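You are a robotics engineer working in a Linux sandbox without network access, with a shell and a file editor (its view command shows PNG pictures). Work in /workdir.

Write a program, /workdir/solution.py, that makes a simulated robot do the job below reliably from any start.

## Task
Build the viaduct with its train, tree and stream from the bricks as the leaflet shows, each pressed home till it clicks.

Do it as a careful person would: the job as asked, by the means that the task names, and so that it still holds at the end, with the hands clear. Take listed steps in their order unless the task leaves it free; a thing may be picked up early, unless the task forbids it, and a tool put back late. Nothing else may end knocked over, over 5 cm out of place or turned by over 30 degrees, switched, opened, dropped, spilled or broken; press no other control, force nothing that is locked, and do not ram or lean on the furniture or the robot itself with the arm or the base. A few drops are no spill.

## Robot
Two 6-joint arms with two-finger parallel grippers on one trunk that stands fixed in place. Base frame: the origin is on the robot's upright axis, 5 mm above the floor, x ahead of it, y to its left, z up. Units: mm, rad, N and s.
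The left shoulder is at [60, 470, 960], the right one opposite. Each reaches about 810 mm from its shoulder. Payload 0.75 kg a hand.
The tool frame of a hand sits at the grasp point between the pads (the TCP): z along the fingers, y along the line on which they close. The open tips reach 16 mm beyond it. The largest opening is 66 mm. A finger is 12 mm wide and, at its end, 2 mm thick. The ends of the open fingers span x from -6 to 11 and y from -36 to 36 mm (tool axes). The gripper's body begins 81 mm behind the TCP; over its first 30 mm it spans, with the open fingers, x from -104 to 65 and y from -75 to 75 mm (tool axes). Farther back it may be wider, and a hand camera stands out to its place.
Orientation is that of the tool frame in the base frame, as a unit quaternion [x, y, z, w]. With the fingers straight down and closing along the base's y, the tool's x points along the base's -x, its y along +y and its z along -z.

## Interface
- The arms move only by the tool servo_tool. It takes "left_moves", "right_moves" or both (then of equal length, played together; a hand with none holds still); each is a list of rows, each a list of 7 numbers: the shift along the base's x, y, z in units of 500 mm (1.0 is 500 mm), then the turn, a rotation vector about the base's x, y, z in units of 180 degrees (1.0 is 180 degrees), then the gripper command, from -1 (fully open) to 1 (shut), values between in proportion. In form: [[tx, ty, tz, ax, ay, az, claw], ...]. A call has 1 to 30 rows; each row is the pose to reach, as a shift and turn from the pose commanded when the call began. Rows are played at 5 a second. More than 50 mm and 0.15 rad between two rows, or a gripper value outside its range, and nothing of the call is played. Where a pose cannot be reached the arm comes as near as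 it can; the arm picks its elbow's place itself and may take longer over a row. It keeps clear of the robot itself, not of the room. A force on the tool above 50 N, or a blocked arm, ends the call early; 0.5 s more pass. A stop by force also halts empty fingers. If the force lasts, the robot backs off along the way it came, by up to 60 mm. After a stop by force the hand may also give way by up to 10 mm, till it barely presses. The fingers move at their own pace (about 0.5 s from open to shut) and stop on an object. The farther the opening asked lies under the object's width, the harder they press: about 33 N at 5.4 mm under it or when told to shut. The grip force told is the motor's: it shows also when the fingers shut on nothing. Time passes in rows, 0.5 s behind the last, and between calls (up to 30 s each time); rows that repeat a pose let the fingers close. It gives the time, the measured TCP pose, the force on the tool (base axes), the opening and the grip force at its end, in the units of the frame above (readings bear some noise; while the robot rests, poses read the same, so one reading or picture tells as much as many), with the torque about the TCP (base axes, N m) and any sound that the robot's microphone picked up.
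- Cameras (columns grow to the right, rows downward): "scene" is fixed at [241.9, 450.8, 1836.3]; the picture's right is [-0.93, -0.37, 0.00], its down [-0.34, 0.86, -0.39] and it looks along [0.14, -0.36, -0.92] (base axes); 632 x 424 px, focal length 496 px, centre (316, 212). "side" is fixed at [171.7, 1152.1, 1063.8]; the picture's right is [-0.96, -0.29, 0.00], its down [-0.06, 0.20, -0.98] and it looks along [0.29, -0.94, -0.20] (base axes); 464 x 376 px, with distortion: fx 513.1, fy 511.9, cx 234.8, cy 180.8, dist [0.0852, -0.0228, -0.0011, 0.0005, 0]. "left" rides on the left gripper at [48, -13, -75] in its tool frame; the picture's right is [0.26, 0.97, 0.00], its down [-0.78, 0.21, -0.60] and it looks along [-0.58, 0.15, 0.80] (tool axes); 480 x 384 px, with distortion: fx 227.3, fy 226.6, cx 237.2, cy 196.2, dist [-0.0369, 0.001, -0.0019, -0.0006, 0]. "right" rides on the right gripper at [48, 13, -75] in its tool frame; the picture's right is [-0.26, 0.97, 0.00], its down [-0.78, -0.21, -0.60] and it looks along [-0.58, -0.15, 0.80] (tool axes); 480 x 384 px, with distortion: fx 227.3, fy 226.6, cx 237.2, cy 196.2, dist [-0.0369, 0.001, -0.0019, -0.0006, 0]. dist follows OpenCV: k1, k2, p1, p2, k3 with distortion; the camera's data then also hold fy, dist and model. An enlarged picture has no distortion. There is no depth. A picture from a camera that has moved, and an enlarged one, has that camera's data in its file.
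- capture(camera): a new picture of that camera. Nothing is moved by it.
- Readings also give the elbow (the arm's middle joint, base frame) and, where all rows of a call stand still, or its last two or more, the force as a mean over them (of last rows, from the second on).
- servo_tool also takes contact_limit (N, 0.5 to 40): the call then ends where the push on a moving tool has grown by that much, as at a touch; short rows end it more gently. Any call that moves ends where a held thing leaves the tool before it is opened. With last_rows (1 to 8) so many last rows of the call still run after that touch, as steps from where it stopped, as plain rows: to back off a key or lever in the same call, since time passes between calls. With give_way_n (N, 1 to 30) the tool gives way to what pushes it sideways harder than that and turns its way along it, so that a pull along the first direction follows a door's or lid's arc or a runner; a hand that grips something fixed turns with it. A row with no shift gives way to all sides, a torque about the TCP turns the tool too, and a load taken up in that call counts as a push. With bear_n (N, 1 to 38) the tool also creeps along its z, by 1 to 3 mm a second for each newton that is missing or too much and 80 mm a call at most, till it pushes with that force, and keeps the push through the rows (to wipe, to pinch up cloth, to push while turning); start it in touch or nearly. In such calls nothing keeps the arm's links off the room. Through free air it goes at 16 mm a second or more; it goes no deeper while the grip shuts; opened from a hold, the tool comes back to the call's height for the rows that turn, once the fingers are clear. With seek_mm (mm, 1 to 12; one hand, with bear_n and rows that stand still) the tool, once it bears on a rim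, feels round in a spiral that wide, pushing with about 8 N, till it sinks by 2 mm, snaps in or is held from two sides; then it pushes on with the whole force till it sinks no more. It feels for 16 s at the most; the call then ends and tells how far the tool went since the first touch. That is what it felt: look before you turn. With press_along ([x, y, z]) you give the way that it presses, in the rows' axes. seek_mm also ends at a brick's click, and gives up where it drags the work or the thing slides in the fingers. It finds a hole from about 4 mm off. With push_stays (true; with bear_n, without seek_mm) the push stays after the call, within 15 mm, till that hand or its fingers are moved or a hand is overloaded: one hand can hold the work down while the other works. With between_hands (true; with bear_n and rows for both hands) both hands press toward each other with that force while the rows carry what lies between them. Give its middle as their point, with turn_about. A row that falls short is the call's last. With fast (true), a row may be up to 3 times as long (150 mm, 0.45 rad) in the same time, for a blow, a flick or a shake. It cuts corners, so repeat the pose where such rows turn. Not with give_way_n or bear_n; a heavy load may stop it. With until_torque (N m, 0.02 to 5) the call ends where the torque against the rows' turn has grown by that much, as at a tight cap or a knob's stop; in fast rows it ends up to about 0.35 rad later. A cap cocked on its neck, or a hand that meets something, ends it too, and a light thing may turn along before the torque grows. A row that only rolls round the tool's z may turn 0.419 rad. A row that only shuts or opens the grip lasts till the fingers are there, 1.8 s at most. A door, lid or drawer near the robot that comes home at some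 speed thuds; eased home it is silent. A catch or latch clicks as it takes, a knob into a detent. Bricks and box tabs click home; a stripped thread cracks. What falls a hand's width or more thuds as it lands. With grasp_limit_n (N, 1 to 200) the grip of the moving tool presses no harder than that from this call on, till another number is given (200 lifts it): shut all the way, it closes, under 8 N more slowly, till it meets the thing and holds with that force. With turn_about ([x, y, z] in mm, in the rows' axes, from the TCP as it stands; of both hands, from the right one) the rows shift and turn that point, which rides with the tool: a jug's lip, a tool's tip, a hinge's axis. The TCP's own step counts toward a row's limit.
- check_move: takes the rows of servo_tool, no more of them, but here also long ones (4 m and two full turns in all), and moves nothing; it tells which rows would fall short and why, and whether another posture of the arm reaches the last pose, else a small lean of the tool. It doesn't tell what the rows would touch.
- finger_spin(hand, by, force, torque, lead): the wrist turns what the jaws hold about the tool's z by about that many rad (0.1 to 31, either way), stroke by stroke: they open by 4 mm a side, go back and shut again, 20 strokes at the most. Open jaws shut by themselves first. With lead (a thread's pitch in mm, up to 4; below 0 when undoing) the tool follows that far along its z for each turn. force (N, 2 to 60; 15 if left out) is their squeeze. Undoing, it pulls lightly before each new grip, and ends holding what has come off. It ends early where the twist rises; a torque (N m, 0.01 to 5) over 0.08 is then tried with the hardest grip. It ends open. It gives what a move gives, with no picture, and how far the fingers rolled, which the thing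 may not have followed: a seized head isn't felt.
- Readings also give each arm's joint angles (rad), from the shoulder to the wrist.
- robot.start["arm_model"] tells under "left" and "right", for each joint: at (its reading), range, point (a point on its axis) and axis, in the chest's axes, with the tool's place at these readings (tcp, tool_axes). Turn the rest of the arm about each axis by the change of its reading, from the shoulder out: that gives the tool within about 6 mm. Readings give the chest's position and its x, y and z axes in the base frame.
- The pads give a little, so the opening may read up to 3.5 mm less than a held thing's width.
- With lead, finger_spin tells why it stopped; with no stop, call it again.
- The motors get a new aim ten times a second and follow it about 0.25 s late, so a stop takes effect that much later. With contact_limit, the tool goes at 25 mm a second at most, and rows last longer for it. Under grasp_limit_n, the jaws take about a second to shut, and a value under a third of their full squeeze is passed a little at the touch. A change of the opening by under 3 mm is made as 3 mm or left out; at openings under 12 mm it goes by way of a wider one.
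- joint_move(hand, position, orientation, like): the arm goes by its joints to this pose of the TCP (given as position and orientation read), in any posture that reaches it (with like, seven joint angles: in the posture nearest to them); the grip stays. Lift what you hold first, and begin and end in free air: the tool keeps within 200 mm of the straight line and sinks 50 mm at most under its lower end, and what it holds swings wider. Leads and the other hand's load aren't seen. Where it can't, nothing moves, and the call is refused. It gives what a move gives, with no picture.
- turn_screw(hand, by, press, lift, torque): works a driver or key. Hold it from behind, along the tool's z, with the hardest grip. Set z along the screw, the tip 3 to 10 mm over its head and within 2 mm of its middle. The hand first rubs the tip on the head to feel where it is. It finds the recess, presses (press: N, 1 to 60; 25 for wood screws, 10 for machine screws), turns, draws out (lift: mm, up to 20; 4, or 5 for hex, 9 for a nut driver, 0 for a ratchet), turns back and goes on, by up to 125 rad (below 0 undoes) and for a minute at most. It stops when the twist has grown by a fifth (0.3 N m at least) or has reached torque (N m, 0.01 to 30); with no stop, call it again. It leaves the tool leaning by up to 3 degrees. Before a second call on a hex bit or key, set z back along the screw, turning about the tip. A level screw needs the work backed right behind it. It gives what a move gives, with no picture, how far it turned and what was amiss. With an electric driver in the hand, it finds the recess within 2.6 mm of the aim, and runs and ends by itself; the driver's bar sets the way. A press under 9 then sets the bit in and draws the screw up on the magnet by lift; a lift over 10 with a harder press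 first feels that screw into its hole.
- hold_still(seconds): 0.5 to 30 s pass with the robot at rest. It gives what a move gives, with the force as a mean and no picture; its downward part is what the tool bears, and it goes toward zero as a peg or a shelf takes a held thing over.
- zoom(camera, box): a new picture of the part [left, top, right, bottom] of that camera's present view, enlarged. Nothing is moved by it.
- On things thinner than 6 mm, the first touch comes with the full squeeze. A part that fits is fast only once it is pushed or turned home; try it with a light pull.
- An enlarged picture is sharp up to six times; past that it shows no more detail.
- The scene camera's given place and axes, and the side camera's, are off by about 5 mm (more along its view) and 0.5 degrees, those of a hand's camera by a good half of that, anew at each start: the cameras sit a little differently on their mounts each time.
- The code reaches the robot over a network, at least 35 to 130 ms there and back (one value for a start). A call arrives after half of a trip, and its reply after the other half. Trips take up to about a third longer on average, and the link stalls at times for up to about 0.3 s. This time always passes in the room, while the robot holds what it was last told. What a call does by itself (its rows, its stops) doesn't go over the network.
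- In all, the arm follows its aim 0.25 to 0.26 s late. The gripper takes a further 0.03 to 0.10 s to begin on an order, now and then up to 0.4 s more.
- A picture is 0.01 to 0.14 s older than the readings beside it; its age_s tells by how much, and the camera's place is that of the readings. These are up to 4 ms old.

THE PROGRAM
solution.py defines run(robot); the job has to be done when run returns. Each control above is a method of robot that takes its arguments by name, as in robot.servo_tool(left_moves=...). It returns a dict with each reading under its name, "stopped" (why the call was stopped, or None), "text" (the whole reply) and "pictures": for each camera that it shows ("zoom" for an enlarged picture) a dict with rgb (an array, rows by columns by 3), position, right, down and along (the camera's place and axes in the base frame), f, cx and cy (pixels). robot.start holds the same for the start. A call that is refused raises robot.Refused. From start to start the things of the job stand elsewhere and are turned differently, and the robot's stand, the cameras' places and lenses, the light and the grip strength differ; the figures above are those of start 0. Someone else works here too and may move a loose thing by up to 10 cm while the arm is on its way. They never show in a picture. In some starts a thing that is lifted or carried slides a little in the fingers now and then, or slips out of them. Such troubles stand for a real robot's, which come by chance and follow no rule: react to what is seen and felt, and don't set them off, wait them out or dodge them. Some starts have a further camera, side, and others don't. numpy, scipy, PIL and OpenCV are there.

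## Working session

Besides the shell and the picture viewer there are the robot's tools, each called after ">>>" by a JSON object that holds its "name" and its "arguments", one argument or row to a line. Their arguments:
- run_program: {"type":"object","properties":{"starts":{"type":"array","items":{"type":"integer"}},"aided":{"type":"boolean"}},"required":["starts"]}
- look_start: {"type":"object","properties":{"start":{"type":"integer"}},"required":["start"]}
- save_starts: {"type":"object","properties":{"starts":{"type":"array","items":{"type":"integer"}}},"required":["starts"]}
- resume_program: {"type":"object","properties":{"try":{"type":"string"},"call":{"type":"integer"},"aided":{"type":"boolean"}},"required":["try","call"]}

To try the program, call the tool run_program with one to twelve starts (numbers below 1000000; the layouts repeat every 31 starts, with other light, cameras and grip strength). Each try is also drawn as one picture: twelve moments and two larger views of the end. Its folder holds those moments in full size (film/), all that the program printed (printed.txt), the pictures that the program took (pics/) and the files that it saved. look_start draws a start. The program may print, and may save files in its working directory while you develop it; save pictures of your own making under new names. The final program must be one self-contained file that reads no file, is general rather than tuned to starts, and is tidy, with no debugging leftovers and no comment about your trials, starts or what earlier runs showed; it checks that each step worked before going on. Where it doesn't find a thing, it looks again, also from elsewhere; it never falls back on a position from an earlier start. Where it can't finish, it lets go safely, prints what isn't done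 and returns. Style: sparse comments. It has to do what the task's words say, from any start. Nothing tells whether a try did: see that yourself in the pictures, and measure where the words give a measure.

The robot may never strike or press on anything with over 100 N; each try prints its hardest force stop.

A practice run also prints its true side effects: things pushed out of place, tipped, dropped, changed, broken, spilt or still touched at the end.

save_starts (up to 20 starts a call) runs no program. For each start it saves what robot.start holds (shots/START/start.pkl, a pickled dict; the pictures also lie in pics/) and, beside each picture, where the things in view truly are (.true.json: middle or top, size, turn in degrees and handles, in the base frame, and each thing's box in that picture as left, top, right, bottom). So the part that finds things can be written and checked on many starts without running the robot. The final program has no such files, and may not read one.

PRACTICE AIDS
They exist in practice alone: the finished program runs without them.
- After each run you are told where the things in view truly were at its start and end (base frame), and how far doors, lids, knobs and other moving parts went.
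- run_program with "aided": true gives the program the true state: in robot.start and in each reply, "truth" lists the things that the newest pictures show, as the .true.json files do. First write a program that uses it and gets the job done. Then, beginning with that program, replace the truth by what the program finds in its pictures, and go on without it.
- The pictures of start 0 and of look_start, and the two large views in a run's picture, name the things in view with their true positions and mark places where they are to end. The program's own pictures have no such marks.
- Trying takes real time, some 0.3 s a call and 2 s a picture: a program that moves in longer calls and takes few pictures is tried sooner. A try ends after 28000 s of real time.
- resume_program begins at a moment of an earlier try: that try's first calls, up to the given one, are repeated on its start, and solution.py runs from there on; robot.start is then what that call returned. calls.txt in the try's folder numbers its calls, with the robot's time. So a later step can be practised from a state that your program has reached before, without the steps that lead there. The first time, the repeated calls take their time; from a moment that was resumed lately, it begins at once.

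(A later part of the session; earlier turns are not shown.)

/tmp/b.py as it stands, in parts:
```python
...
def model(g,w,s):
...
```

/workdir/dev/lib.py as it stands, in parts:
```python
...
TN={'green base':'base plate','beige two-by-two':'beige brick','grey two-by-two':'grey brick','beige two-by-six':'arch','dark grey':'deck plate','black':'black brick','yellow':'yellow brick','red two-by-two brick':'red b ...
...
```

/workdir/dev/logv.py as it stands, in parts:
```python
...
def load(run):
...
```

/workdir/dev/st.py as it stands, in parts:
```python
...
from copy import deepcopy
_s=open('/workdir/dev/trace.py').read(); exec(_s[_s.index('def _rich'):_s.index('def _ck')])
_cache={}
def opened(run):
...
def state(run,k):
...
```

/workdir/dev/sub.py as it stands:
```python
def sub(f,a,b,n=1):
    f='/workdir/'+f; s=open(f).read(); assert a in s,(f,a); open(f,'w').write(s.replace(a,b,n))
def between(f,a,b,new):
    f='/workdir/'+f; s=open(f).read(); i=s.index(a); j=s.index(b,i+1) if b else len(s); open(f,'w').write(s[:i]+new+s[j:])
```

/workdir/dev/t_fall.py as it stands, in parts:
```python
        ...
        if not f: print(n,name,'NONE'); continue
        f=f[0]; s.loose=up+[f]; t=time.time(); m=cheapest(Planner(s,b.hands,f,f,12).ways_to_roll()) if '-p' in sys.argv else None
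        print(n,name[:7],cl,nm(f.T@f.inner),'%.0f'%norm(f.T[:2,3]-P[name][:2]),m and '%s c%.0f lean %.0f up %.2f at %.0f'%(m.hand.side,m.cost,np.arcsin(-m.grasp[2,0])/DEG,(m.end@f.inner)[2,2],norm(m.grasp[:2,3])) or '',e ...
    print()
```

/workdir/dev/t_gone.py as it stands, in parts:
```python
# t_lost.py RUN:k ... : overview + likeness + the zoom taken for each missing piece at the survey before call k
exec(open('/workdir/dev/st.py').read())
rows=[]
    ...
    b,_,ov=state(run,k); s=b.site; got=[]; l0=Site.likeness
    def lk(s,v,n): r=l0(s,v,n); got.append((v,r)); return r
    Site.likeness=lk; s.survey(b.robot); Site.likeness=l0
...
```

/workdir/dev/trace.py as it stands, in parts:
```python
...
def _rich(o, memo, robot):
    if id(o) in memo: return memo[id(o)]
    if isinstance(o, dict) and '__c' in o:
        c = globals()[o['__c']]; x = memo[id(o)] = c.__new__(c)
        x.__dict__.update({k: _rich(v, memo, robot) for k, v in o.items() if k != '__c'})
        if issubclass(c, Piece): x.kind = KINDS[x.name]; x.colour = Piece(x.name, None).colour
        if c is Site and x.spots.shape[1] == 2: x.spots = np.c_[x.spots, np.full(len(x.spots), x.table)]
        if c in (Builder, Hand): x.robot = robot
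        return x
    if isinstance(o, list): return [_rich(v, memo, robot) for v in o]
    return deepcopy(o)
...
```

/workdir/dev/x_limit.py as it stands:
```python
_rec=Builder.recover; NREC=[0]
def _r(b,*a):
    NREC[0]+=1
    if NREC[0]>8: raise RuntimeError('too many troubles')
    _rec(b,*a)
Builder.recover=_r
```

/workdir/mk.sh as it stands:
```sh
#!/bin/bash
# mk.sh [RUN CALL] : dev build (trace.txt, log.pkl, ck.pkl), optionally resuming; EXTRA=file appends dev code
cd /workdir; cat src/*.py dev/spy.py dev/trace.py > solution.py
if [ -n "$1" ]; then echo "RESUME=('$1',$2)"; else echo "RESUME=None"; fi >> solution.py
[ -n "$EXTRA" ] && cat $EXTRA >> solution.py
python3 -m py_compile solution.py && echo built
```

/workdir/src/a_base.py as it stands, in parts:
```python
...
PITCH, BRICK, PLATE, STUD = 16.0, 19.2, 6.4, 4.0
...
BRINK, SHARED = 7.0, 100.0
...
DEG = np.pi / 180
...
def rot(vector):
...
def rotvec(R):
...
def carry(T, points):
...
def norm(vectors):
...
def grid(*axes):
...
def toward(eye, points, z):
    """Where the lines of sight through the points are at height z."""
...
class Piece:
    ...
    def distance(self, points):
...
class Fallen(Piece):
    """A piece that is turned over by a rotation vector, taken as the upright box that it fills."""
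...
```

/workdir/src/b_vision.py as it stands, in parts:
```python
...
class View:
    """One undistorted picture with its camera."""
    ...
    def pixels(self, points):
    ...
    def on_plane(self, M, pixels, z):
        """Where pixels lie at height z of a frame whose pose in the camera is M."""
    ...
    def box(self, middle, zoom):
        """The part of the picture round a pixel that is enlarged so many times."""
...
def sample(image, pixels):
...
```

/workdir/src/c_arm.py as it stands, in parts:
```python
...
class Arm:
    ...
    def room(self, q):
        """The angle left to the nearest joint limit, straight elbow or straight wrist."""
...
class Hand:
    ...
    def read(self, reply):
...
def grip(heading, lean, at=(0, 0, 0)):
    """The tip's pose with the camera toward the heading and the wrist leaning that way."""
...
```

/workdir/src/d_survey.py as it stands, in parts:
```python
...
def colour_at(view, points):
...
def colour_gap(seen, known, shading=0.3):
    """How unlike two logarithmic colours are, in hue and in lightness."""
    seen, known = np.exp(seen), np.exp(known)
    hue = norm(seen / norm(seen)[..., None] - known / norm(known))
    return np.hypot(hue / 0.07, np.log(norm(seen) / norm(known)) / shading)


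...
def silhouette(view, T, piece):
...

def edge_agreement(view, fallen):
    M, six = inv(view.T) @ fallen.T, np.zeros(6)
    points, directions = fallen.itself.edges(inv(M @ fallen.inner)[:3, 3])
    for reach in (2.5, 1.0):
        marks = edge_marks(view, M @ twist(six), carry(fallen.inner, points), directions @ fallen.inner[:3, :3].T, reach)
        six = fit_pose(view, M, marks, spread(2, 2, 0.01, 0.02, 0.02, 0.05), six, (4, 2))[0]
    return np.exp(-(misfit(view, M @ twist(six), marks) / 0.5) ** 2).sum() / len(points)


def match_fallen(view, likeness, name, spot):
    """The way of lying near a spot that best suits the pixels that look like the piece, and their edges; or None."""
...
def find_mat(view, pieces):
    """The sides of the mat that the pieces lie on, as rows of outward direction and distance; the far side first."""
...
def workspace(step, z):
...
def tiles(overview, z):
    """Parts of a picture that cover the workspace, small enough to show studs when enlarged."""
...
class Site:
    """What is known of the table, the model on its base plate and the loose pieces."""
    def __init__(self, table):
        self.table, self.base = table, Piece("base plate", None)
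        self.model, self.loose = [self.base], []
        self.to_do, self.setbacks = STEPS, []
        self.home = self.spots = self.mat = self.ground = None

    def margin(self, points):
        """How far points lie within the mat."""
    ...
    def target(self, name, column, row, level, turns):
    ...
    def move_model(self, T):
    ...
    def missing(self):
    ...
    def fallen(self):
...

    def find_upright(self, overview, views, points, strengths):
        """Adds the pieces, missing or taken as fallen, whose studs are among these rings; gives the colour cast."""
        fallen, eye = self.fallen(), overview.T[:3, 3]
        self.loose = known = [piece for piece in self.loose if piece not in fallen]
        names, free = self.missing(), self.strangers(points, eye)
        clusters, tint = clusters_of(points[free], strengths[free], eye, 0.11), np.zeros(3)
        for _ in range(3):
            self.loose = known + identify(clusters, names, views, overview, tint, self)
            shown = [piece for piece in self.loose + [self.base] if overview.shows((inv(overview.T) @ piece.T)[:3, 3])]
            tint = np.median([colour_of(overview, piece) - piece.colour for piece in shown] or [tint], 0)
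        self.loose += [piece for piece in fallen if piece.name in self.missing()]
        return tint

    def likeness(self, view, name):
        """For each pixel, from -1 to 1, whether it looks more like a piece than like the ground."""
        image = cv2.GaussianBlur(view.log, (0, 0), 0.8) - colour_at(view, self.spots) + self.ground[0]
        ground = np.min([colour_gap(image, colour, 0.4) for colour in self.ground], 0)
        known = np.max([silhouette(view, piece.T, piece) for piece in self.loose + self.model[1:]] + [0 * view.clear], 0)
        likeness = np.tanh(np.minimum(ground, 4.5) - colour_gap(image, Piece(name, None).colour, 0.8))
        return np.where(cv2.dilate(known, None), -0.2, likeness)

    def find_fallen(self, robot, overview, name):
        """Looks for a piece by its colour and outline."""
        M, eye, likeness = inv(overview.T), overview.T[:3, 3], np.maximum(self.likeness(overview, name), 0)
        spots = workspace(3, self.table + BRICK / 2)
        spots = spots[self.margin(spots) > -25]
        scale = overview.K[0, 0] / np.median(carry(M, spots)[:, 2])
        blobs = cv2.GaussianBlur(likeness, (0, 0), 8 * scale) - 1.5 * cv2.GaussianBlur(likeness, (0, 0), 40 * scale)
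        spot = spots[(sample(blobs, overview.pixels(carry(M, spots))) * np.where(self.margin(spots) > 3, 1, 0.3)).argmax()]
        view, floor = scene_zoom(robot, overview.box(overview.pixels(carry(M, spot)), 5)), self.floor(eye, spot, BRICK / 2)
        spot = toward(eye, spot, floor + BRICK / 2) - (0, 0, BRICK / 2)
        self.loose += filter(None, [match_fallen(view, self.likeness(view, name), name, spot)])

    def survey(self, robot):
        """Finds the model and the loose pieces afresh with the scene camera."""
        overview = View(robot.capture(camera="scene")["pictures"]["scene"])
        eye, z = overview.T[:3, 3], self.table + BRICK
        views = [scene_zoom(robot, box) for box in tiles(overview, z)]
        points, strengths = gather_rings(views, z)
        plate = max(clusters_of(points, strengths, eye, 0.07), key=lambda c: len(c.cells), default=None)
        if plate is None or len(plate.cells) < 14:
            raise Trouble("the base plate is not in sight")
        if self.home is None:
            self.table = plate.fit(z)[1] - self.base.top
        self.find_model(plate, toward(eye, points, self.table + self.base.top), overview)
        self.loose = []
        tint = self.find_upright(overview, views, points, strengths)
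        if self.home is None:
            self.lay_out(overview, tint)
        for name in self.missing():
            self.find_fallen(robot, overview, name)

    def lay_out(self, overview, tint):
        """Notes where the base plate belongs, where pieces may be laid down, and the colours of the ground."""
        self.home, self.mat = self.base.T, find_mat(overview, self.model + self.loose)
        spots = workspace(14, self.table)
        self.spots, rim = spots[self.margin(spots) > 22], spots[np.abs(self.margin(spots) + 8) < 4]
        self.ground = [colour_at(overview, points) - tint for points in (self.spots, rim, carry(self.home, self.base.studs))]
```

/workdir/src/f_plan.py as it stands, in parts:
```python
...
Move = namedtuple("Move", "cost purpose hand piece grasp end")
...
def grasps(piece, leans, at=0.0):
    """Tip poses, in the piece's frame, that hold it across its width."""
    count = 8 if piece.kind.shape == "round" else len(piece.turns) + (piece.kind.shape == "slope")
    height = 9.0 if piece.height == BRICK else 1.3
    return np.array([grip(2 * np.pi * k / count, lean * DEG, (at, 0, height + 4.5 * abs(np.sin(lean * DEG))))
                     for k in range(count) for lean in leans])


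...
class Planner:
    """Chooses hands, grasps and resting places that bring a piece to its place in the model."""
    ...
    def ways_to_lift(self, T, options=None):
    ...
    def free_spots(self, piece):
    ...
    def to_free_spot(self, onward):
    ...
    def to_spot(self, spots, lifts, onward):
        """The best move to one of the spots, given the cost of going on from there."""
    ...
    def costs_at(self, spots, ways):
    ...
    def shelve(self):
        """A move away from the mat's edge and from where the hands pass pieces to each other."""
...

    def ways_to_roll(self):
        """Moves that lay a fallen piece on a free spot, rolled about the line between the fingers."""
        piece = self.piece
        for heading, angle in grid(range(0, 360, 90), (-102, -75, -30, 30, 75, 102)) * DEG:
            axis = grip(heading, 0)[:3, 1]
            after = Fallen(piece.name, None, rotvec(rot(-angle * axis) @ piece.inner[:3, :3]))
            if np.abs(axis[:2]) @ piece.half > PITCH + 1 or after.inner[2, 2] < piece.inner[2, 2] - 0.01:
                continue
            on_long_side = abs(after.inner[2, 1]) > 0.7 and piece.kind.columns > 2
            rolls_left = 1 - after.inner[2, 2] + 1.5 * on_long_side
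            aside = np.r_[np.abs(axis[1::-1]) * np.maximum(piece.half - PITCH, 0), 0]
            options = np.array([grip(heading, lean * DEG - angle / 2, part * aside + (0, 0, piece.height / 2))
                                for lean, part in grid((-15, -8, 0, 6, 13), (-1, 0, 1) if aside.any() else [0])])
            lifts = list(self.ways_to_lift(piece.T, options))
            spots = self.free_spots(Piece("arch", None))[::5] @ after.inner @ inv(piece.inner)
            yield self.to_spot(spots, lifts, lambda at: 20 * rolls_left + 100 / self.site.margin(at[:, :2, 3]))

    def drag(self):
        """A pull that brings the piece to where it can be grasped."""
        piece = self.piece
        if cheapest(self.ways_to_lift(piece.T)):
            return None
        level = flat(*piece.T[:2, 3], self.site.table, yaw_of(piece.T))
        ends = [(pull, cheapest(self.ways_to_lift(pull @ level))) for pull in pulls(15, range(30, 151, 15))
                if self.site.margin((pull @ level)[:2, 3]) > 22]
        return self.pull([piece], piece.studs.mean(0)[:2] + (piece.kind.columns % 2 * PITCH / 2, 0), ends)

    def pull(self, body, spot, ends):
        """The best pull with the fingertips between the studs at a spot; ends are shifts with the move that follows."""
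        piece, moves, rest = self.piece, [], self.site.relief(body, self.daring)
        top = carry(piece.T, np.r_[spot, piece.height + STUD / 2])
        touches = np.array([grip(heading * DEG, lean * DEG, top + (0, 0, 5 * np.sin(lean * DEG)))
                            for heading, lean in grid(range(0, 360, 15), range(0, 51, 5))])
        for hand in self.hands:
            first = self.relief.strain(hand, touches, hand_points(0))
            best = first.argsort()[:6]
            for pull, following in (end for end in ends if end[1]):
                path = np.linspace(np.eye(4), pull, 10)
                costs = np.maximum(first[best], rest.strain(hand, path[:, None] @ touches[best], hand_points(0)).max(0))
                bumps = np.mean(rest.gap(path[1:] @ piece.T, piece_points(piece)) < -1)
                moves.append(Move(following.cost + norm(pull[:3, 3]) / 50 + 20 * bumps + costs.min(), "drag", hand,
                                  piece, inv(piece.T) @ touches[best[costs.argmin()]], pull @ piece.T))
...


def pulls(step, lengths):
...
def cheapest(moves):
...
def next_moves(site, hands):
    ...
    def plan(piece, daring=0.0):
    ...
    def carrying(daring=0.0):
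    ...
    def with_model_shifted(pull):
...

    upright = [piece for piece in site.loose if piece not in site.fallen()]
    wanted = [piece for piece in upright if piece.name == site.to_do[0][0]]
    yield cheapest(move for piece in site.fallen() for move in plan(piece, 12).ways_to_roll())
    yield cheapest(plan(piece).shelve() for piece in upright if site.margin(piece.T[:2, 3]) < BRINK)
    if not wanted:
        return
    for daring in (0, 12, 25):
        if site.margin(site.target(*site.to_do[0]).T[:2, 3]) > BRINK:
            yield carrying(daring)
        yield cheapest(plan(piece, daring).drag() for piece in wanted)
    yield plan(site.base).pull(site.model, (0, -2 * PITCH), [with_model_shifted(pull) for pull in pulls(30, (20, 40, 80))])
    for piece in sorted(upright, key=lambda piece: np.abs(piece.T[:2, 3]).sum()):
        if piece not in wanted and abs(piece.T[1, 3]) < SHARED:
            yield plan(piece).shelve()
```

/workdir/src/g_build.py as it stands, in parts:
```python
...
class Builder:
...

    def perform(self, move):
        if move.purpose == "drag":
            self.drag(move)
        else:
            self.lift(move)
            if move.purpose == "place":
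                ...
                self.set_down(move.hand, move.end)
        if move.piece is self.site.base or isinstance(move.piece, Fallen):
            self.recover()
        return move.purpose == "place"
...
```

View /workdir/pics/m.png

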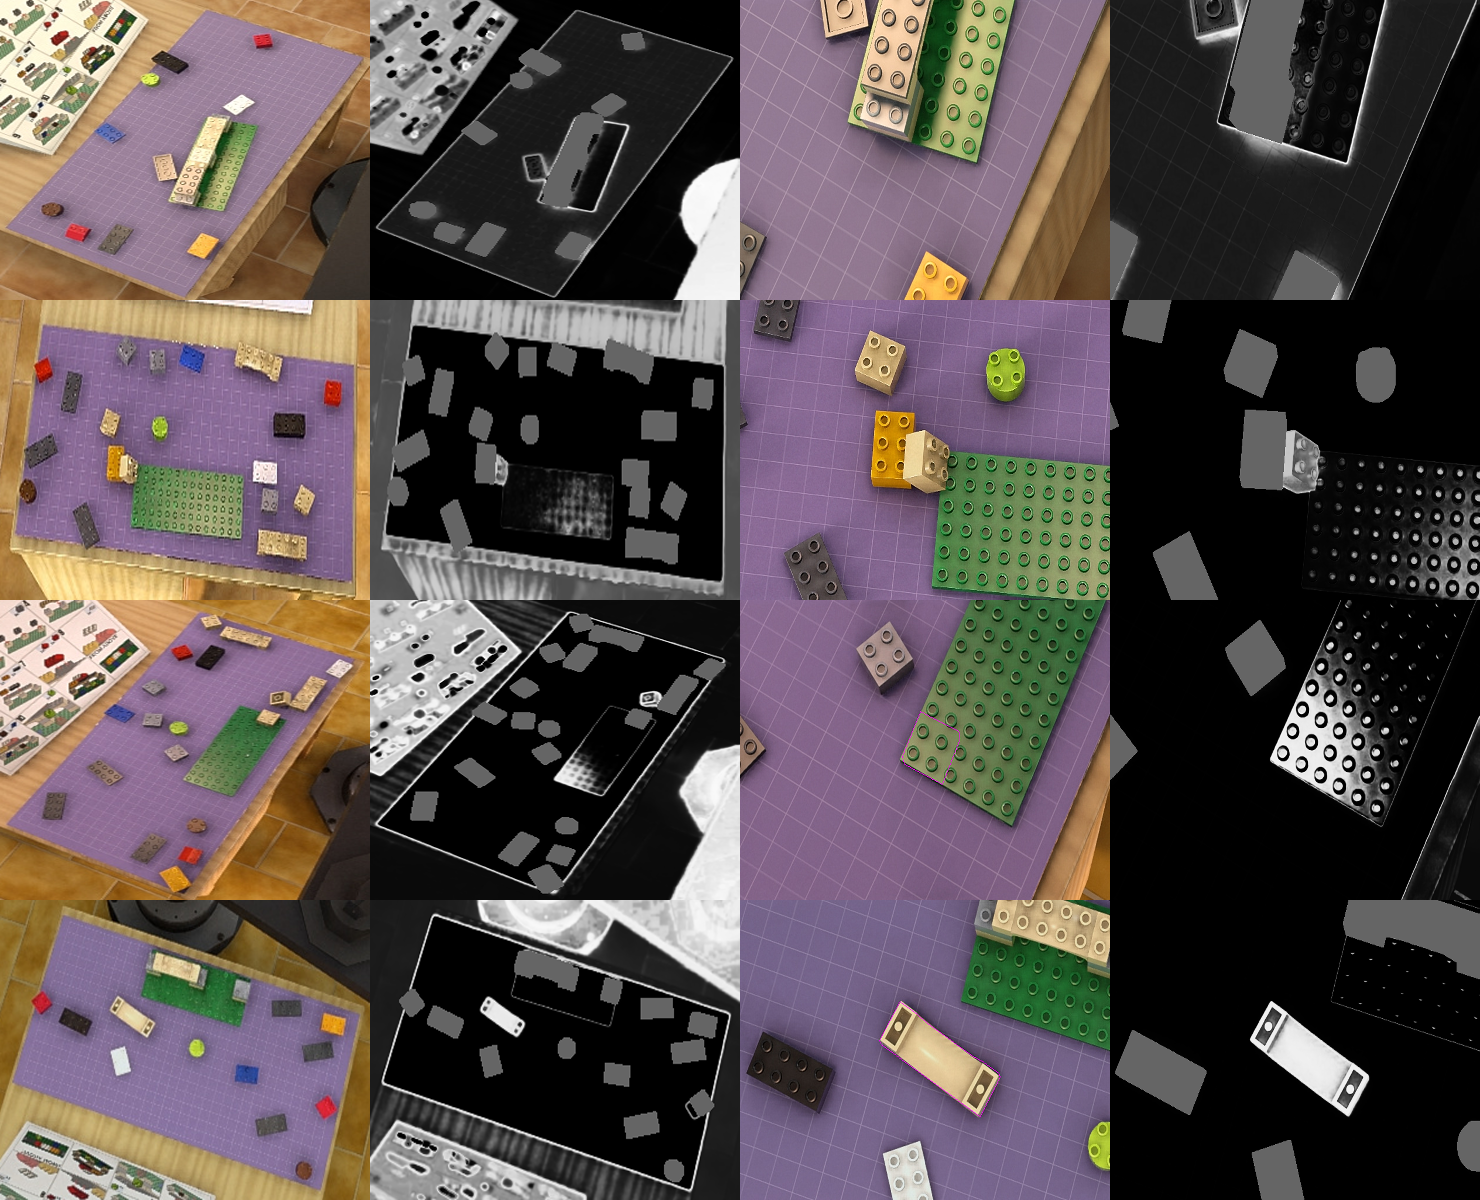

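```bash
cd /workdir && sed -n 1,75p src/b_vision.py; cat dev/replay.py dev/fall_lib.py; python3 - <<'EOF'
import pickle
L=pickle.load(open('/workdir/runs/026_start95/log.pkl','rb'))
e=[e for e in L[:110] if e[0]=='capture'][-1]
for t in e[2]['truth'] if isinstance(e[2]['truth'],list) else e[2]['truth']['things']:
    if 'beige two-by-two' in t['name']: print(t)
EOF
```

```text
# ---------------------------------------------------------------- pictures

class View:
    """One undistorted picture with its camera."""

    def __init__(self, picture):
        self.rgb = picture["rgb"]
        self.K = np.array([[picture["f"], 0, picture["cx"] - 0.5],
                           [0, picture.get("fy", picture["f"]), picture["cy"] - 0.5], [0, 0, 1]])
        if "dist" in picture:
            self.rgb = cv2.undistort(self.rgb, self.K, np.array(picture["dist"], float))
        axes = np.c_[picture["right"], picture["down"], picture["along"]]
        self.T = pose(Rotation.from_matrix(axes).as_matrix(), picture["position"])
        self.log = np.log(self.rgb.astype(np.float32) + 15)
        self.size = np.array(self.rgb.shape[1::-1])
        self.clear = np.ones(self.rgb.shape[:2], np.float32)

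    def pixels(self, points):
        return points[..., :2] / np.maximum(points[..., 2:], 1) * np.diag(self.K)[:2] + self.K[:2, 2]

    def on_plane(self, M, pixels, z):
        """Where pixels lie at height z of a frame whose pose in the camera is M."""
        C = inv(M)
        rays = np.c_[pixels, np.ones(len(pixels))] @ (C[:3, :3] @ inv(self.K)).T
        return C[:3, 3] + rays * (z - C[2, 3]) / np.minimum(rays[:, 2:], -1e-3)

    def box(self, middle, zoom):
        """The part of the picture round a pixel that is enlarged so many times."""
        size = self.size / zoom
        corner = np.clip(middle - size / 2, 0, self.size - size)
        return [int(round(edge)) for edge in np.r_[corner, corner + size]]

    def shows(self, points):
        return (sample(self.clear, self.pixels(points)) > 0.99) & (points[..., 2] > 20)

    def from_above(self, image, M, z, low, high, step):
        H = self.K @ M[:3] @ np.array([[step, 0, low[0]], [0, step, low[1]], [0, 0, z], [0, 0, 1]])
        size = tuple(int(n) for n in (np.array(high) - low) / step)
        return cv2.warpPerspective(image, H, size, flags=cv2.INTER_LINEAR | cv2.WARP_INVERSE_MAP,
                                   borderMode=cv2.BORDER_REPLICATE)

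    def rings(self, M, z, low, high, step=1 / 3, least=0.55):
        """Tops of studs at height z within a rectangle of the frame M: places and strengths."""
        tops = ring_score(self.from_above(self.log, M, z, low, high, step), step)
        # A stud's foot makes a second ring, nearer to the point under the camera.
        eye = inv(M)[:3, 3]
        part = STUD / (eye[2] - z + STUD)
        feet = cv2.warpAffine(tops, np.c_[np.eye(2) * (1 - part), (eye[:2] - low) / step * part], tops.shape[::-1],
                              flags=cv2.INTER_CUBIC | cv2.WARP_INVERSE_MAP)
        score = tops + 0.35 * feet
        highest = cv2.dilate(score, np.ones((int(10 / step) | 1,) * 2, np.uint8))
        j, i = np.array(np.nonzero(((score >= highest) & (score > least))[1:-1, 1:-1])) + 1
        x = i + vertex(score[j, i - 1], score[j, i], score[j, i + 1])
        y = j + vertex(score[j - 1, i], score[j, i], score[j + 1, i])
        points = np.c_[x * step + low[0], y * step + low[1], np.full(len(x), z)]
        whole = self.shows(carry(M, rims(points))).all(1)
        return points[whole], score[j, i][whole]

    def edge_near(self, pixels, normals, reach):
        """For each pixel, how far along its normal the best edge lies, and how strong it is."""
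        offsets = np.arange(-reach - 1, reach + 1.1, 0.5)
        line = pixels[:, None] + offsets[:, None] * normals[:, None]
        sideways = normals[:, None, ::-1] * (1, -1)
        profile = sum(sample(self.log, line + k * sideways) for k in (-2, -1, 0, 1, 2)) / 5
        strength = norm(profile[:, 3:] - profile[:, :-3])
        offsets = (offsets[3:] + offsets[:-3]) / 2
        inner = strength[:, 1:-1]
        peak = (inner >= strength[:, :-2]) & (inner >= strength[:, 2:])
        best = (peak * inner * np.exp(-(offsets[1:-1] / reach) ** 2)).argmax(1)
        rows = np.arange(len(best))
        fine = vertex(*(strength[rows, best + k] for k in range(3)))
        return offsets[best + 1] + 0.5 * np.clip(fine, -1, 1), (peak * inner)[rows, best]


def sample(image, pixels):
import sys; sys.path.insert(0,'/workdir/dev')
from logv import *
class Done(Exception): pass
def unpack(r):
    r=dict(r); r['pictures']={k:{**p,'rgb':cv2.imdecode(p['rgb'],1)[...,::-1].copy()} for k,p in r.get('pictures',{}).items()}; return r
class Replay:
    class Refused(Exception): pass
    def __init__(s,log,stop=None):
        s.full=log; s.start=unpack(log[0][2]); s.k=0; s.stop=stop or len(log)-1
    def __getattr__(s,name):
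        def call(**kw):
            if s.k>=s.stop: raise Done()
            s.k+=1; e=s.full[s.k]
            if e[0]!=name: raise Done(f'diverged at {s.k}: {e[0]} vs {name}')
            return unpack(e[2])
        return call
exec(open('/workdir/dev/sv.py').read().split("if sys.argv[0].endswith('sv.py')")[0])
def fall_data(run):
    L,K0,PK=opened(run); k=max(i for i,e in enumerate(L) if e[0]=='capture'); b=state(run,k)[0]
    ov=View(pic(L[k])); views=[View(pic(e)) for e in L[k+1:] if e[0]=='zoom']; boxes=np.array([e[1]['box'] for e in L[k+1:] if e[0]=='zoom'])
    s=b.site; s.loose=[]; z=s.table+BRICK; f=f'/tmp/rings_{run}.pkl'
    try: rings=pickle.load(open(f,'rb'))
    except OSError: rings=gather_rings(views,z); pickle.dump(rings,open(f,'wb'))
    eye=ov.T[:3,3]; s.find_model(max(clusters_of(*rings,eye,.07),key=lambda c:len(c.cells)),toward(eye,rings[0],s.table+s.base.top),ov)
    return b,ov,views,boxes,rings
# labels: pixel in the overview montage (per panel), true class
LAB={84:[('beige brick',643,247,'s'),('grey brick',676,368,'d'),('arch',532,268,'s'),('black brick',370,260,'s'),('blue plate',221,286,'d'),('lime round brick',285,150,'s')],
78:[('grey brick',290,212,'s'),('yellow brick',167,210,'s'),('red brick',660,80,'d'),('red slope',478,110,'x'),('blue plate',411,128,'d'),('brown round brick',115,246,'d'),('lime round brick',454,215,'d')],
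72:[('grey brick',468,251,'s'),('arch',562,200,'d'),('deck plate',180,125,'s'),('yellow brick',324,184,'s'),('brown round brick',228,264,'d')],
76:[('grey brick',455,164,'d'),('arch',590,270,'d'),('deck plate',252,190,'d'),('red slope',216,55,'s'),('brown round brick',248,237,'d')]}
def labels(n): return [(a,np.array([670-.95*v,520-.95*u]),c) for a,u,v,c in LAB[n]]
{'name': 'beige two-by-two brick', 'centre': [382.0, 129.0, 764.0], 'size': [32.0, 32.0, 23.0], 'yaw': -93.0, 'tilt': 0, 'foot_top_z': [752.0, 775.0]}
{'name': 'beige two-by-two brick', 'centre': [597.0, -97.0, 757.0], 'size': [32.0, 32.0, 23.0], 'yaw': -46.0, 'tilt': 0, 'foot_top_z': [745.0, 769.0]}
{'name': 'beige two-by-two brick', 'centre': [381.0, 69.0, 762.0], 'size': [32.0, 32.0, 23.0], 'yaw': 110.0, 'tilt': 144, 'foot_top_z': [743.0, 781.0]}
```

```bash
cd /workdir && cp -r src /tmp/src_026 && python3 - <<'EOF'
exec(open('dev/sub.py').read())
f='src/d_survey.py'
between(f,'    def likeness(self','    def survey(self','''    def likeness(self, view, name):
        """For each pixel, from -1 to 1, whether it looks more like a piece than like the ground around it."""
        image = cv2.GaussianBlur(view.log, (0, 0), 0.8) - colour_at(view, self.spots) + self.mat_colour
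        places = view.on_plane(inv(view.T), grid(*map(range, view.clear.shape))[:, ::-1], self.table)
        on_mat, on_base = self.margin(places).reshape(view.clear.shape) > 0, silhouette(view, self.base.T, self.base) > 0
        known = np.max([silhouette(view, piece.T, piece) for piece in self.loose + self.model[1:]] + [0 * view.clear], 0)
        known, scale = cv2.dilate(known, None) > 0, view.scale(self.home[:3, 3])
        odd = np.min([oddness(image, ground, known, scale) for ground in (on_base, on_mat & ~on_base, ~on_mat)], 0)
        # Glare may change a piece's colour, so what stands out strongly counts whatever its colour.
        likeness = np.tanh(np.minimum(odd, 4) - np.minimum(colour_gap(image, Piece(name, None).colour, 0.8), 2.8))
        return np.where(known, -0.2, likeness)

    def find_fallen(self, robot, overview, name):
        """Looks for a piece by its colour and outline, least where the fingers have missed it."""
        M, eye, likeness = inv(overview.T), overview.T[:3, 3], np.maximum(self.likeness(overview, name), 0)
        spots, scale = workspace(3, self.table + BRICK / 2), overview.scale(self.home[:3, 3])
        spots = spots[self.margin(spots) > -25]
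        blobs = cv2.GaussianBlur(likeness, (0, 0), 8 * scale) - 1.5 * cv2.GaussianBlur(likeness, (0, 0), 40 * scale)
        doubts = 3 * (self.margin(spots) < 3) + sum(norm((spots - T[:3, 3])[:, :2]) < 30 for T in self.setbacks)
        spot = spots[(sample(blobs, overview.pixels(carry(M, spots))) * 0.7 ** doubts).argmax()]
        view, floor = scene_zoom(robot, overview.box(overview.pixels(carry(M, spot)), 5)), self.floor(eye, spot, BRICK / 2)
        spot = toward(eye, spot, floor + BRICK / 2) - (0, 0, BRICK / 2)
        self.loose += filter(None, [match_fallen(view, self.likeness(view, name), name, spot)])

''')
between(f,'    def lay_out(self',None,'''    def lay_out(self, overview, tint):
        """Notes where the base plate belongs, where pieces may be laid down, and the mat's colour."""
        self.home, self.mat = self.base.T, find_mat(overview, self.model + self.loose)
        spots = workspace(14, self.table)
        self.spots = spots[self.margin(spots) > 22]
        self.mat_colour = colour_at(overview, self.spots) - tint


''')
sub(f,'self.mat = self.ground = None','self.mat = self.mat_colour = None')
sub(f,'known / norm(known))','known / norm(known)[..., None])')
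sub(f,'def edge_agreement(','''def oddness(image, ground, covered, scale):
    """How unlike the ground around it each pixel on or beside that ground is."""
    gap, span = colour_gap(image, cv2.mean(image, np.uint8(ground & ~covered))[:3]), (int(90 * scale),) * 2
    for _ in range(3):
        weight = (ground & ~covered) / (1 + gap ** 2) + 1e-6
        gap = colour_gap(image, cv2.blur(image * weight[..., None], span) / cv2.blur(weight, span)[..., None], 0.4)
    return np.where(cv2.dilate(np.uint8(ground), None, iterations=int(4 * scale) + 1), gap, np.inf)


def edge_agreement(''')
sub('src/b_vision.py','    def shows(self','''    def scale(self, point):
        """Pixels to a millimetre at a point of the room."""
        return self.K[0, 0] / carry(inv(self.T), point)[2]

    def shows(self''')
sub('dev/trace.py',"        if c is Site and x.spots","        if c is Site and 'ground' in o: x.mat_colour = x.ground[0]\n        if c is Site and x.spots")
EOF
cat > dev/t_blob.py <<'EOF'
# all surveys with a fallen piece in the given runs: blob choice and match against truth
exec(open('/workdir/dev/st.py').read()); import os,re
for run in sys.argv[1:]:
    L,K0,PK=opened(run); seen=[]; print(run[:3],run[9:],end=': ')
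    for k in sorted(a for a in PK if L[a-K0][0]=='capture'):
        tr=L[k-K0][2].get('truth') or []; tr=[t for t in tr if t['tilt']>20 and any(t['name'].startswith(a) for a in TN)]
        if not tr: continue
        t=tr[0]; name=[v for a,v in TN.items() if t['name'].startswith(a)][0]; key=(name,t['tilt']//10)
        if sum(s[0]==key for s in seen)>1 or any(norm(np.subtract(t['centre'],s[1]))<3 for s in seen): continue
        seen.append((key,t['centre'])); b,_,ov=state(run,k); s=b.site; f=f'/tmp/up_{run}_{k}.pkl'; n=len(tiles(ov,s.table+BRICK))
        if not os.path.exists(f):
            ff=Site.find_fallen; Site.find_fallen=lambda *a:0; s.survey(b.robot); Site.find_fallen=ff; pickle.dump((s.base.T,[(p.name,p.T) for p in s.loose]),open(f,'wb'))
        T,lo=pickle.load(open(f,'rb')); s.move_model(T); s.loose=[Piece(*a) for a in lo]
        if name not in s.missing(): print(name[:4],t['tilt'],'upright',end=' | '); continue
        zs=[]
        for e in L[k-K0+1:]:
            if e[0]!='zoom' or e[1]['camera']!='scene': break
            zs.append(e)
        def scene_zoom(r,box):
            global err; box=np.array(box); c=np.array(t['centre']); err=norm((box[:2]+box[2:])/2-ov.pixels(carry(inv(ov.T),c)))/ov.scale(c)
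            return View(pic(min(zs,key=lambda e:np.abs(e[1]['box']-box).sum())))
        s.setbacks=[]; s.find_fallen(None,ov,name); p=s.fallen()
        print('%d'%k,name[:4],t['tilt'],'b%.0f'%err,'%.0f d%.0f'%(np.arccos(p[0].inner[2,2].clip(-1,1))/DEG,norm(p[0].T[:2,3]-t['centre'][:2])) if p else 'NONE',end=' | ')
    print()
EOF
python3 dev/t_fall.py & python3 dev/t_blob.py 026_start9{0,1,2} > /tmp/a1 & python3 dev/t_blob.py 026_start9{3,4,5} 024_start68 > /tmp/a2; wait; cat /tmp/a1 /tmp/a2
```

```text
84 beige b s s-65 1  | 84 grey br d d 5  | 84 arch s s95 6  | 84 black b s s-165 4  | 84 blue pl d d 1  | 84 lime ro s s-45 3  | 
78 grey br s s-70 2  | 78 yellow  s s100 0  | 78 red bri d d 1  | 78 red slo x x 2  | 78 blue pl d d 1  | 78 brown r d d 3  | 78 lime ro d d 2  | 
72 grey br s s-110 2  | 72 arch d d 2  | 72 deck pl s s70 1  | 72 yellow  s s-50 1  | 72 brown r d d 1  | 
76 grey br d d 2  | 76 arch d d 2  | 76 deck pl d d 1  | 76 red slo s s-55 8  | 76 brown r d d 3  | 
026 90: 153 grey 180 b8 180 d6 | 186 grey 90 b7 90 d7 | arch 180 upright | arch 180 upright | 
026 91: beig 56 upright | beig 90 upright | 
026 92: grey 110 upright | grey 180 upright | grey 90 upright | grey 90 upright | arch 180 upright | arch 180 upright | 
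026 93: 40 beig 90 b9 90 d8 | grey 180 upright | grey 90 upright | 
026 94: grey 90 upright | deck 180 upright | 
026 95: beig 144 upright | 
024 68: deck 163 upright | 
```

```bash
cd /workdir && rm /tmp/up_0*; sed -i 's/^for run in sys.argv\[1:\]:/SZ=scene_zoom\nfor run in sys.argv[1:]:/; s/ff=Site.find_fallen; Site/scene_zoom=SZ; ff=Site.find_fallen; Site/' dev/t_blob.py; python3 dev/t_blob.py 026_start9{0,1,2} > /tmp/a1 & python3 dev/t_blob.py 026_start9{3,4,5} 024_start68 > /tmp/a2; wait; cat /tmp/a1 /tmp/a2
```

```text
026 90: 153 grey 180 b8 180 d6 | 186 grey 90 b7 90 d7 | 341 arch 180 b39 180 d8 | 374 arch 180 b31 180 d8 | 
026 91: 47 beig 56 b7 90 d7 | 159 beig 90 b11 90 d8 | 
026 92: 117 grey 110 b5 90 d4 | 151 grey 180 b4 180 d5 | 185 grey 90 b7 90 d5 | 215 grey 90 b6 90 d6 | 366 arch 180 b33 180 d5 | 400 arch 180 b34 180 d5 | 
026 93: 40 beig 90 b9 90 d8 | 201 grey 180 b8 180 d8 | 232 grey 90 b6 90 d8 | 
026 94: 263 grey 90 b5 90 d4 | 422 deck 180 b80 180 d78 | 
026 95: 69 beig 144 b5 180 d3 | 
024 68: Traceback (most recent call last):
  File "/workdir/dev/t_blob.py", line 23, in <module>
    s.setbacks=[]; s.find_fallen(None,ov,name); p=s.fallen()
                   ~~~~~~~~~~~~~^^^^^^^^^^^^^^
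  File "/workdir/src/d_survey.py", line 324, in find_fallen
    M, eye, likeness = inv(overview.T), overview.T[:3, 3], np.maximum(self.likeness(overview, name), 0)
                                                                      ~~~~~~~~~~~~~^^^^^^^^^^^^^^^^
  File "/workdir/src/d_survey.py", line 312, in likeness
    image = cv2.GaussianBlur(view.log, (0, 0), 0.8) - colour_at(view, self.spots) + self.mat_colour
                                                                                    ^^^^^^^^^^^^^^^
AttributeError: 'Site' object has no attribute 'mat_colour'
```

```bash
cd /workdir && python3 dev/t_gone.py 026_start94:440 026_start93:570
```

```text
(no output)
```

View /workdir/pics/m.png

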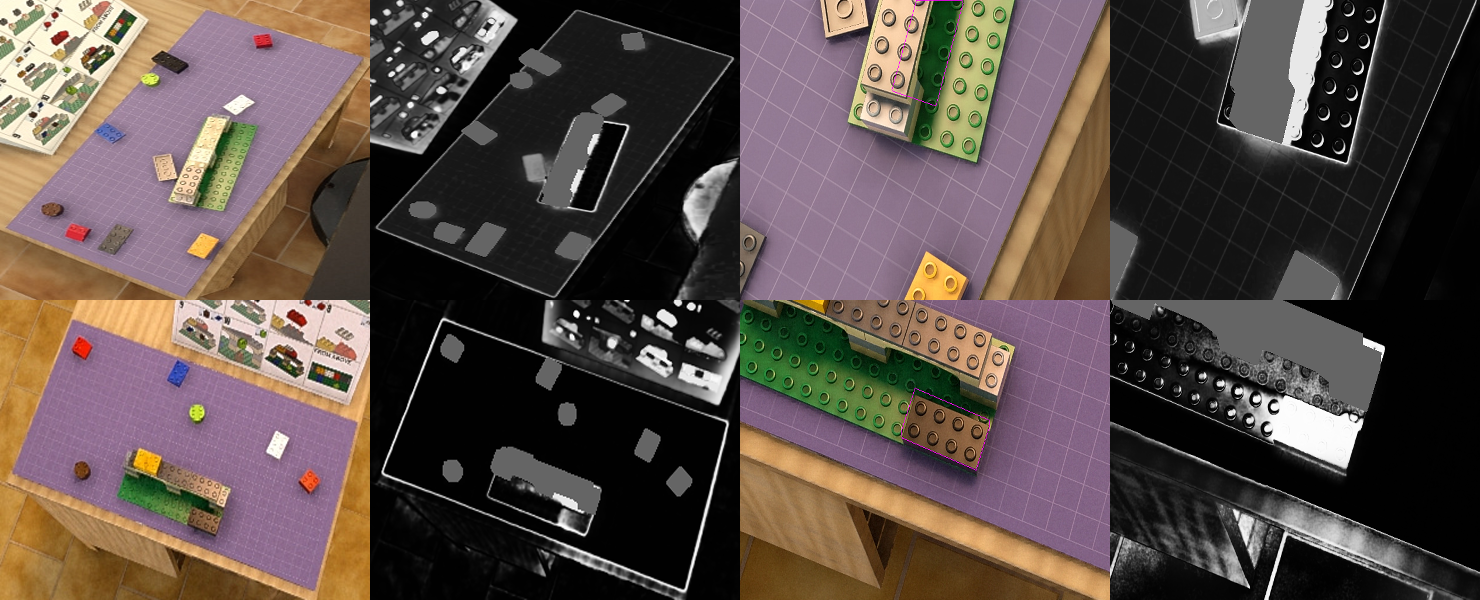

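```bash
cd /workdir && python3 - <<'EOF'
exec(open('dev/sub.py').read())
f='src/d_survey.py'
sub(f,'''        return np.where(known, -0.2, likeness)''','''        green = image[..., 1] - image[..., ::2].max(-1) > 0.3
        return np.where(known, -0.2, np.where(green, -1, likeness))''')
sub(f,'''    def find_upright(self''','''    def on_model(self, piece):
        return piece.T[2, 3] > self.table + PLATE

    def find_upright(self''')
f='src/f_plan.py'
sub(f,'height = 9.0 if piece.height == BRICK else 1.3','height = 9.0 if piece.height >= BRICK else 1.3')
between(f,'    def ways_to_roll(self','    def drag(self','''    def ways_to_roll(self):
        """Rolls of a fallen piece about the line between the fingers: grasps, change of pose, and rolls still needed."""
        piece = self.piece
        for heading, whole in grid(range(0, 360, 90), (-180, -90, 90, 180)) * DEG:
            ahead, axis = grip(heading, 0)[:3, :2].T
            length, width = np.abs([ahead[:2], axis[:2]]) @ piece.half
            settled = rot(-whole * axis) @ piece.inner[:3, :3]
            if width > PITCH + 1 or settled[2, 2] < piece.inner[2, 2] + (abs(whole) > 2) - 0.01:
                continue
            tipping = np.arctan2(length, piece.height / 2) / DEG
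            angle = np.sign(whole) * DEG * (192 - tipping if abs(whole) > 2 else np.clip(tipping + 22, 70, 90))
            after = Fallen(piece.name, None, rotvec(rot(-angle * axis) @ piece.inner[:3, :3]))
            places = (10 - length, 0, length - 10) if length > PITCH + 1 else [0]
            options = np.array([grip(heading, lean * DEG - angle / 2, at * ahead + (0, 0, piece.height / 2))
                                for lean, at in grid(range(-21, 22, 7), places)])
            on_long_side = abs(settled[2, 1]) > 0.7 and piece.kind.columns > 2
            yield options, after.inner @ inv(piece.inner), 1 - settled[2, 2] + 1.5 * on_long_side

    def roll(self):
        """A move that rolls a fallen piece toward upright, or else takes it to where there is room for that."""
        spots, moves, later = self.free_spots(Piece("arch", None))[::5], [], []
        rolls = list(self.ways_to_roll())
        for options, change, left in rolls:
            if left > min(way[2] for way in rolls) + 1.2:
                continue
            moves.append(self.to_spot(spots @ change, list(self.ways_to_lift(self.piece.T, options)),
                                      lambda at: 20 * left + 100 / self.site.margin(at[:, :2, 3])))
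            later += [Move(20 * left, "relay", hand, self.piece, options[len(options) // 2], None) for hand in self.hands]
        return cheapest(moves) or self.to_free_spot(lambda at: self.costs_at(at, later).min(0, initial=100))

''')
sub(f,'top = carry(piece.T, np.r_[spot, piece.height + STUD / 2])','top = carry(piece.T, np.r_[spot, piece.top - STUD / 2])')
between(f,'    upright = [piece for piece in site.loose if piece not in site.fallen()]',None,'''    upright = [piece for piece in site.loose if piece not in site.fallen()]
    named = [piece for piece in site.loose if piece.name == site.to_do[0][0]]
    named = list(filter(site.on_model, named)) or named
    wanted, others = [piece for piece in upright if piece in named], [piece for piece in upright if piece not in named]
    yield cheapest(plan(piece, 12).roll() for piece in site.fallen())
    yield cheapest(plan(piece).shelve() for piece in upright
                   if site.margin(piece.T[:2, 3]) < BRINK or piece in others and site.on_model(piece))
    if not named:
        return
    for daring in (0, 12, 25):
        if site.margin(site.target(*site.to_do[0]).T[:2, 3]) > BRINK:
            yield carrying(daring)
        yield cheapest(plan(piece, daring).drag() for piece in named)
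    if wanted:
        shifts = [with_model_shifted(pull) for pull in pulls(30, (20, 40, 80))]
        yield plan(site.base).pull(site.model, (0, -2 * PITCH), shifts)
    yield cheapest(plan(piece).shelve() for piece in others if named[0].distance(piece.T[:3, 3]) < 45)
    for piece in sorted(others, key=lambda piece: np.abs(piece.T[:2, 3]).sum()):
        if abs(piece.T[1, 3]) < SHARED:
            yield plan(piece).shelve()


''')
f='src/g_build.py'
sub(f,'''    def perform(self, move):
        if move.purpose == "drag":
''','''    def perform(self, move):
        unsure = isinstance(move.piece, Fallen)
        if move.purpose == "drag":
            unsure |= move.piece is self.site.base or self.site.on_model(move.piece)
''')
sub(f,'''        if move.piece is self.site.base or isinstance(move.piece, Fallen):
''','''        if unsure:
''')
sub('dev/t_fall.py','cheapest(Planner(s,b.hands,f,f,12).ways_to_roll())','Planner(s,b.hands,f,f,12).roll()')
sub('dev/t_fall.py',"or '',end","or '','%.0fs'%(time.time()-t),end")
EOF
python3 dev/t_fall.py -p & python3 dev/t_blob.py 026_start9{1,4,5} > /tmp/a2; wait; cat /tmp/a2
```

```text
84 beige b s s-65 1 right c10 lean 35 up 0.94 at 0 0s | 84 grey br d d 5 right c30 lean 38 up -0.25 at 0 0s | 84 arch s s95 6 right c32 lean -38 up -0.00 at 38 0s | 84 black b s s-165 4 left c32 lean -36 up -0.00 at 22 0s | 84 blue pl d d 1 left c33 lean -38 up 0.00 at 14 0s | 84 lime ro s s-45 2 left c30 lean -35 up -0.00 at 0 0s | 
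78 grey br s s-70 2 left c10 lean 35 up 0.94 at 0 0s | 78 yellow  s s100 0 left c31 lean 39 up 0.00 at 14 0s | 78 red bri d d 1 right c31 lean 31 up -0.25 at 0 0s | 78 red slo x x 2 left c17 lean 39 up 0.49 at 8 0s | 78 blue pl d d 1 left c32 lean 45 up -0.00 at 14 0s | 78 brown r d d 3 left c30 lean -38 up -0.25 at 0 0s | 78 lime ro d d 2 left c31 lean -38 up -0.25 at 0 0s | 
72 grey br s s-110 2 left c11 lean -12 up -0.00 at 0 0s | 72 arch d d 2  0s | 72 deck pl s s70 1 left c33 lean 22 up -0.00 at 22 0s | 72 yellow  s s-50 1 left c31 lean 39 up 0.00 at 14 0s | 72 brown r d d 1 left c31 lean -38 up -0.25 at 0 0s | 
76 grey br d d 2 left c31 lean 38 up -0.25 at 0 0s | 76 arch d d 2 right c17 lean 44 up 0.43 at 38 0s | 76 deck pl d d 1 left c17 lean -35 up 0.36 at 22 0s | 76 red slo s s-55 8 left c30 lean -35 up -0.00 at 0 0s | 76 brown r d d 3 left c30 lean -38 up -0.25 at 0 0s | 
026 91: 47 beig 56 b7 90 d7 | 159 beig 90 b11 90 d8 | 
026 94: 263 grey 90 b5 90 d4 | 422 deck 180 b187 NONE | 
026 95: 69 beig 144 b5 180 d3 | 
```

```bash
cd /workdir && python3 - <<'EOF'
exec(open('dev/sub.py').read())
f='src/d_survey.py'
sub(f,'def likeness(self, view, name):','def likeness(self, view, name, where_covered):')
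sub(f,'np.where(known, -0.2,','np.where(known, where_covered,')
sub(f,'np.maximum(self.likeness(overview, name), 0)','self.likeness(overview, name, -1) + 1')
sub(f,'self.likeness(view, name), name','self.likeness(view, name, -0.2), name')
f='src/f_plan.py'
sub(f,'for heading, whole in grid(range(0, 360, 90), (-180, -90, 90, 180)) * DEG:','for heading, whole, short in grid(range(0, 360, 90), (-180, -90, 90, 180), (0, 5, 10)) * DEG:')
sub(f,'''            angle = np.sign(whole) * DEG * (192 - tipping if abs(whole) > 2 else np.clip(tipping + 22, 70, 90))
''','''            angle = (192 - tipping if abs(whole) > 2 else np.clip(tipping + 26, 70, 90)) * DEG
            angle = np.sign(whole) * (angle - short)
''')
sub(f,'1 - settled[2, 2] + 1.5 * on_long_side','1 - settled[2, 2] + 1.5 * on_long_side + 3 * short')
sub(f,'+ 1.2:','+ 1.4:')
sub('dev/t_gone.py','def lk(s,v,n): r=l0(s,v,n)','def lk(s,v,*n): r=l0(s,v,*n)')
sub('dev/t_fall.py',"m and '%s c","m and '%s c"); sub('dev/t_fall.py',"or '','%.0fs'%(time.time()-t),end","or f.T[:3,3],end")
EOF
python3 dev/t_fall.py -p | tr '|' '\n' | grep -E "arch|blue|deck|NONE|\[" & python3 dev/t_blob.py 026_start9{0,1,2,3,4,5} > /tmp/a2; wait; cat /tmp/a2
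```

```text
 84 arch s s95 6 right c32 lean -38 up -0.00 at 38 
 84 blue pl d d 1 left c25 lean -38 up 0.25 at 14 
 78 blue pl d d 1 left c32 lean 45 up -0.00 at 14 
 72 arch d d 2 right c39 lean -36 up -0.09 at 38 
 72 deck pl s s70 1 left c35 lean -24 up 0.00 at 22 
 76 arch d d 2 right c17 lean 44 up 0.43 at 38 
 76 deck pl d d 1 left c17 lean -35 up 0.36 at 22 
026 90: 153 grey 180 b8 180 d6 | 186 grey 90 b7 90 d7 | 341 arch 180 b22 180 d8 | 374 arch 180 b33 180 d8 | 
026 91: 47 beig 56 b7 90 d7 | 159 beig 90 b11 90 d8 | 
026 92: 117 grey 110 b8 90 d4 | 151 grey 180 b4 180 d5 | 185 grey 90 b7 90 d5 | 215 grey 90 b6 90 d6 | 366 arch 180 b29 180 d5 | 400 arch 180 b27 180 d6 | 
026 93: 40 beig 90 b9 90 d8 | 201 grey 180 b8 180 d8 | 232 grey 90 b6 90 d8 | 
026 94: 263 grey 90 b5 90 d4 | 422 deck 180 b19 180 d5 | 
026 95: 69 beig 144 b5 180 d3 | 
```

```bash
cd /workdir && python3 - <<'EOF'
exec(open('dev/sub.py').read())
f='src/d_survey.py'
between(f,'        spot = spots[(sample(blobs','    def survey(self','''        for _ in range(3):
            if name in self.missing():
                spot = spots[(sample(blobs, overview.pixels(carry(M, spots))) * 0.7 ** doubts).argmax()]
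                doubts += 9 * (norm(spots - spot) < 30)
                view = scene_zoom(robot, overview.box(overview.pixels(carry(M, spot)), 5))
                spot = toward(eye, spot, self.floor(eye, spot, BRICK / 2) + BRICK / 2) - (0, 0, BRICK / 2)
                self.loose += filter(None, [match_fallen(view, self.likeness(view, name, -0.2), name, spot)])

''')
EOF
timeout 550 python3 dev/mock.py 3 9 2>&1 | tail -5; EXTRA=dev/x_limit.py ./mk.sh
```

```text
3 sim time 774
While setting the grey brick in place: DROP 60. Looking again.
While setting the yellow brick in place: DROP 104. Looking again.
While setting the white plate in place: DROP 135. Looking again.
9 sim time 654
built
```

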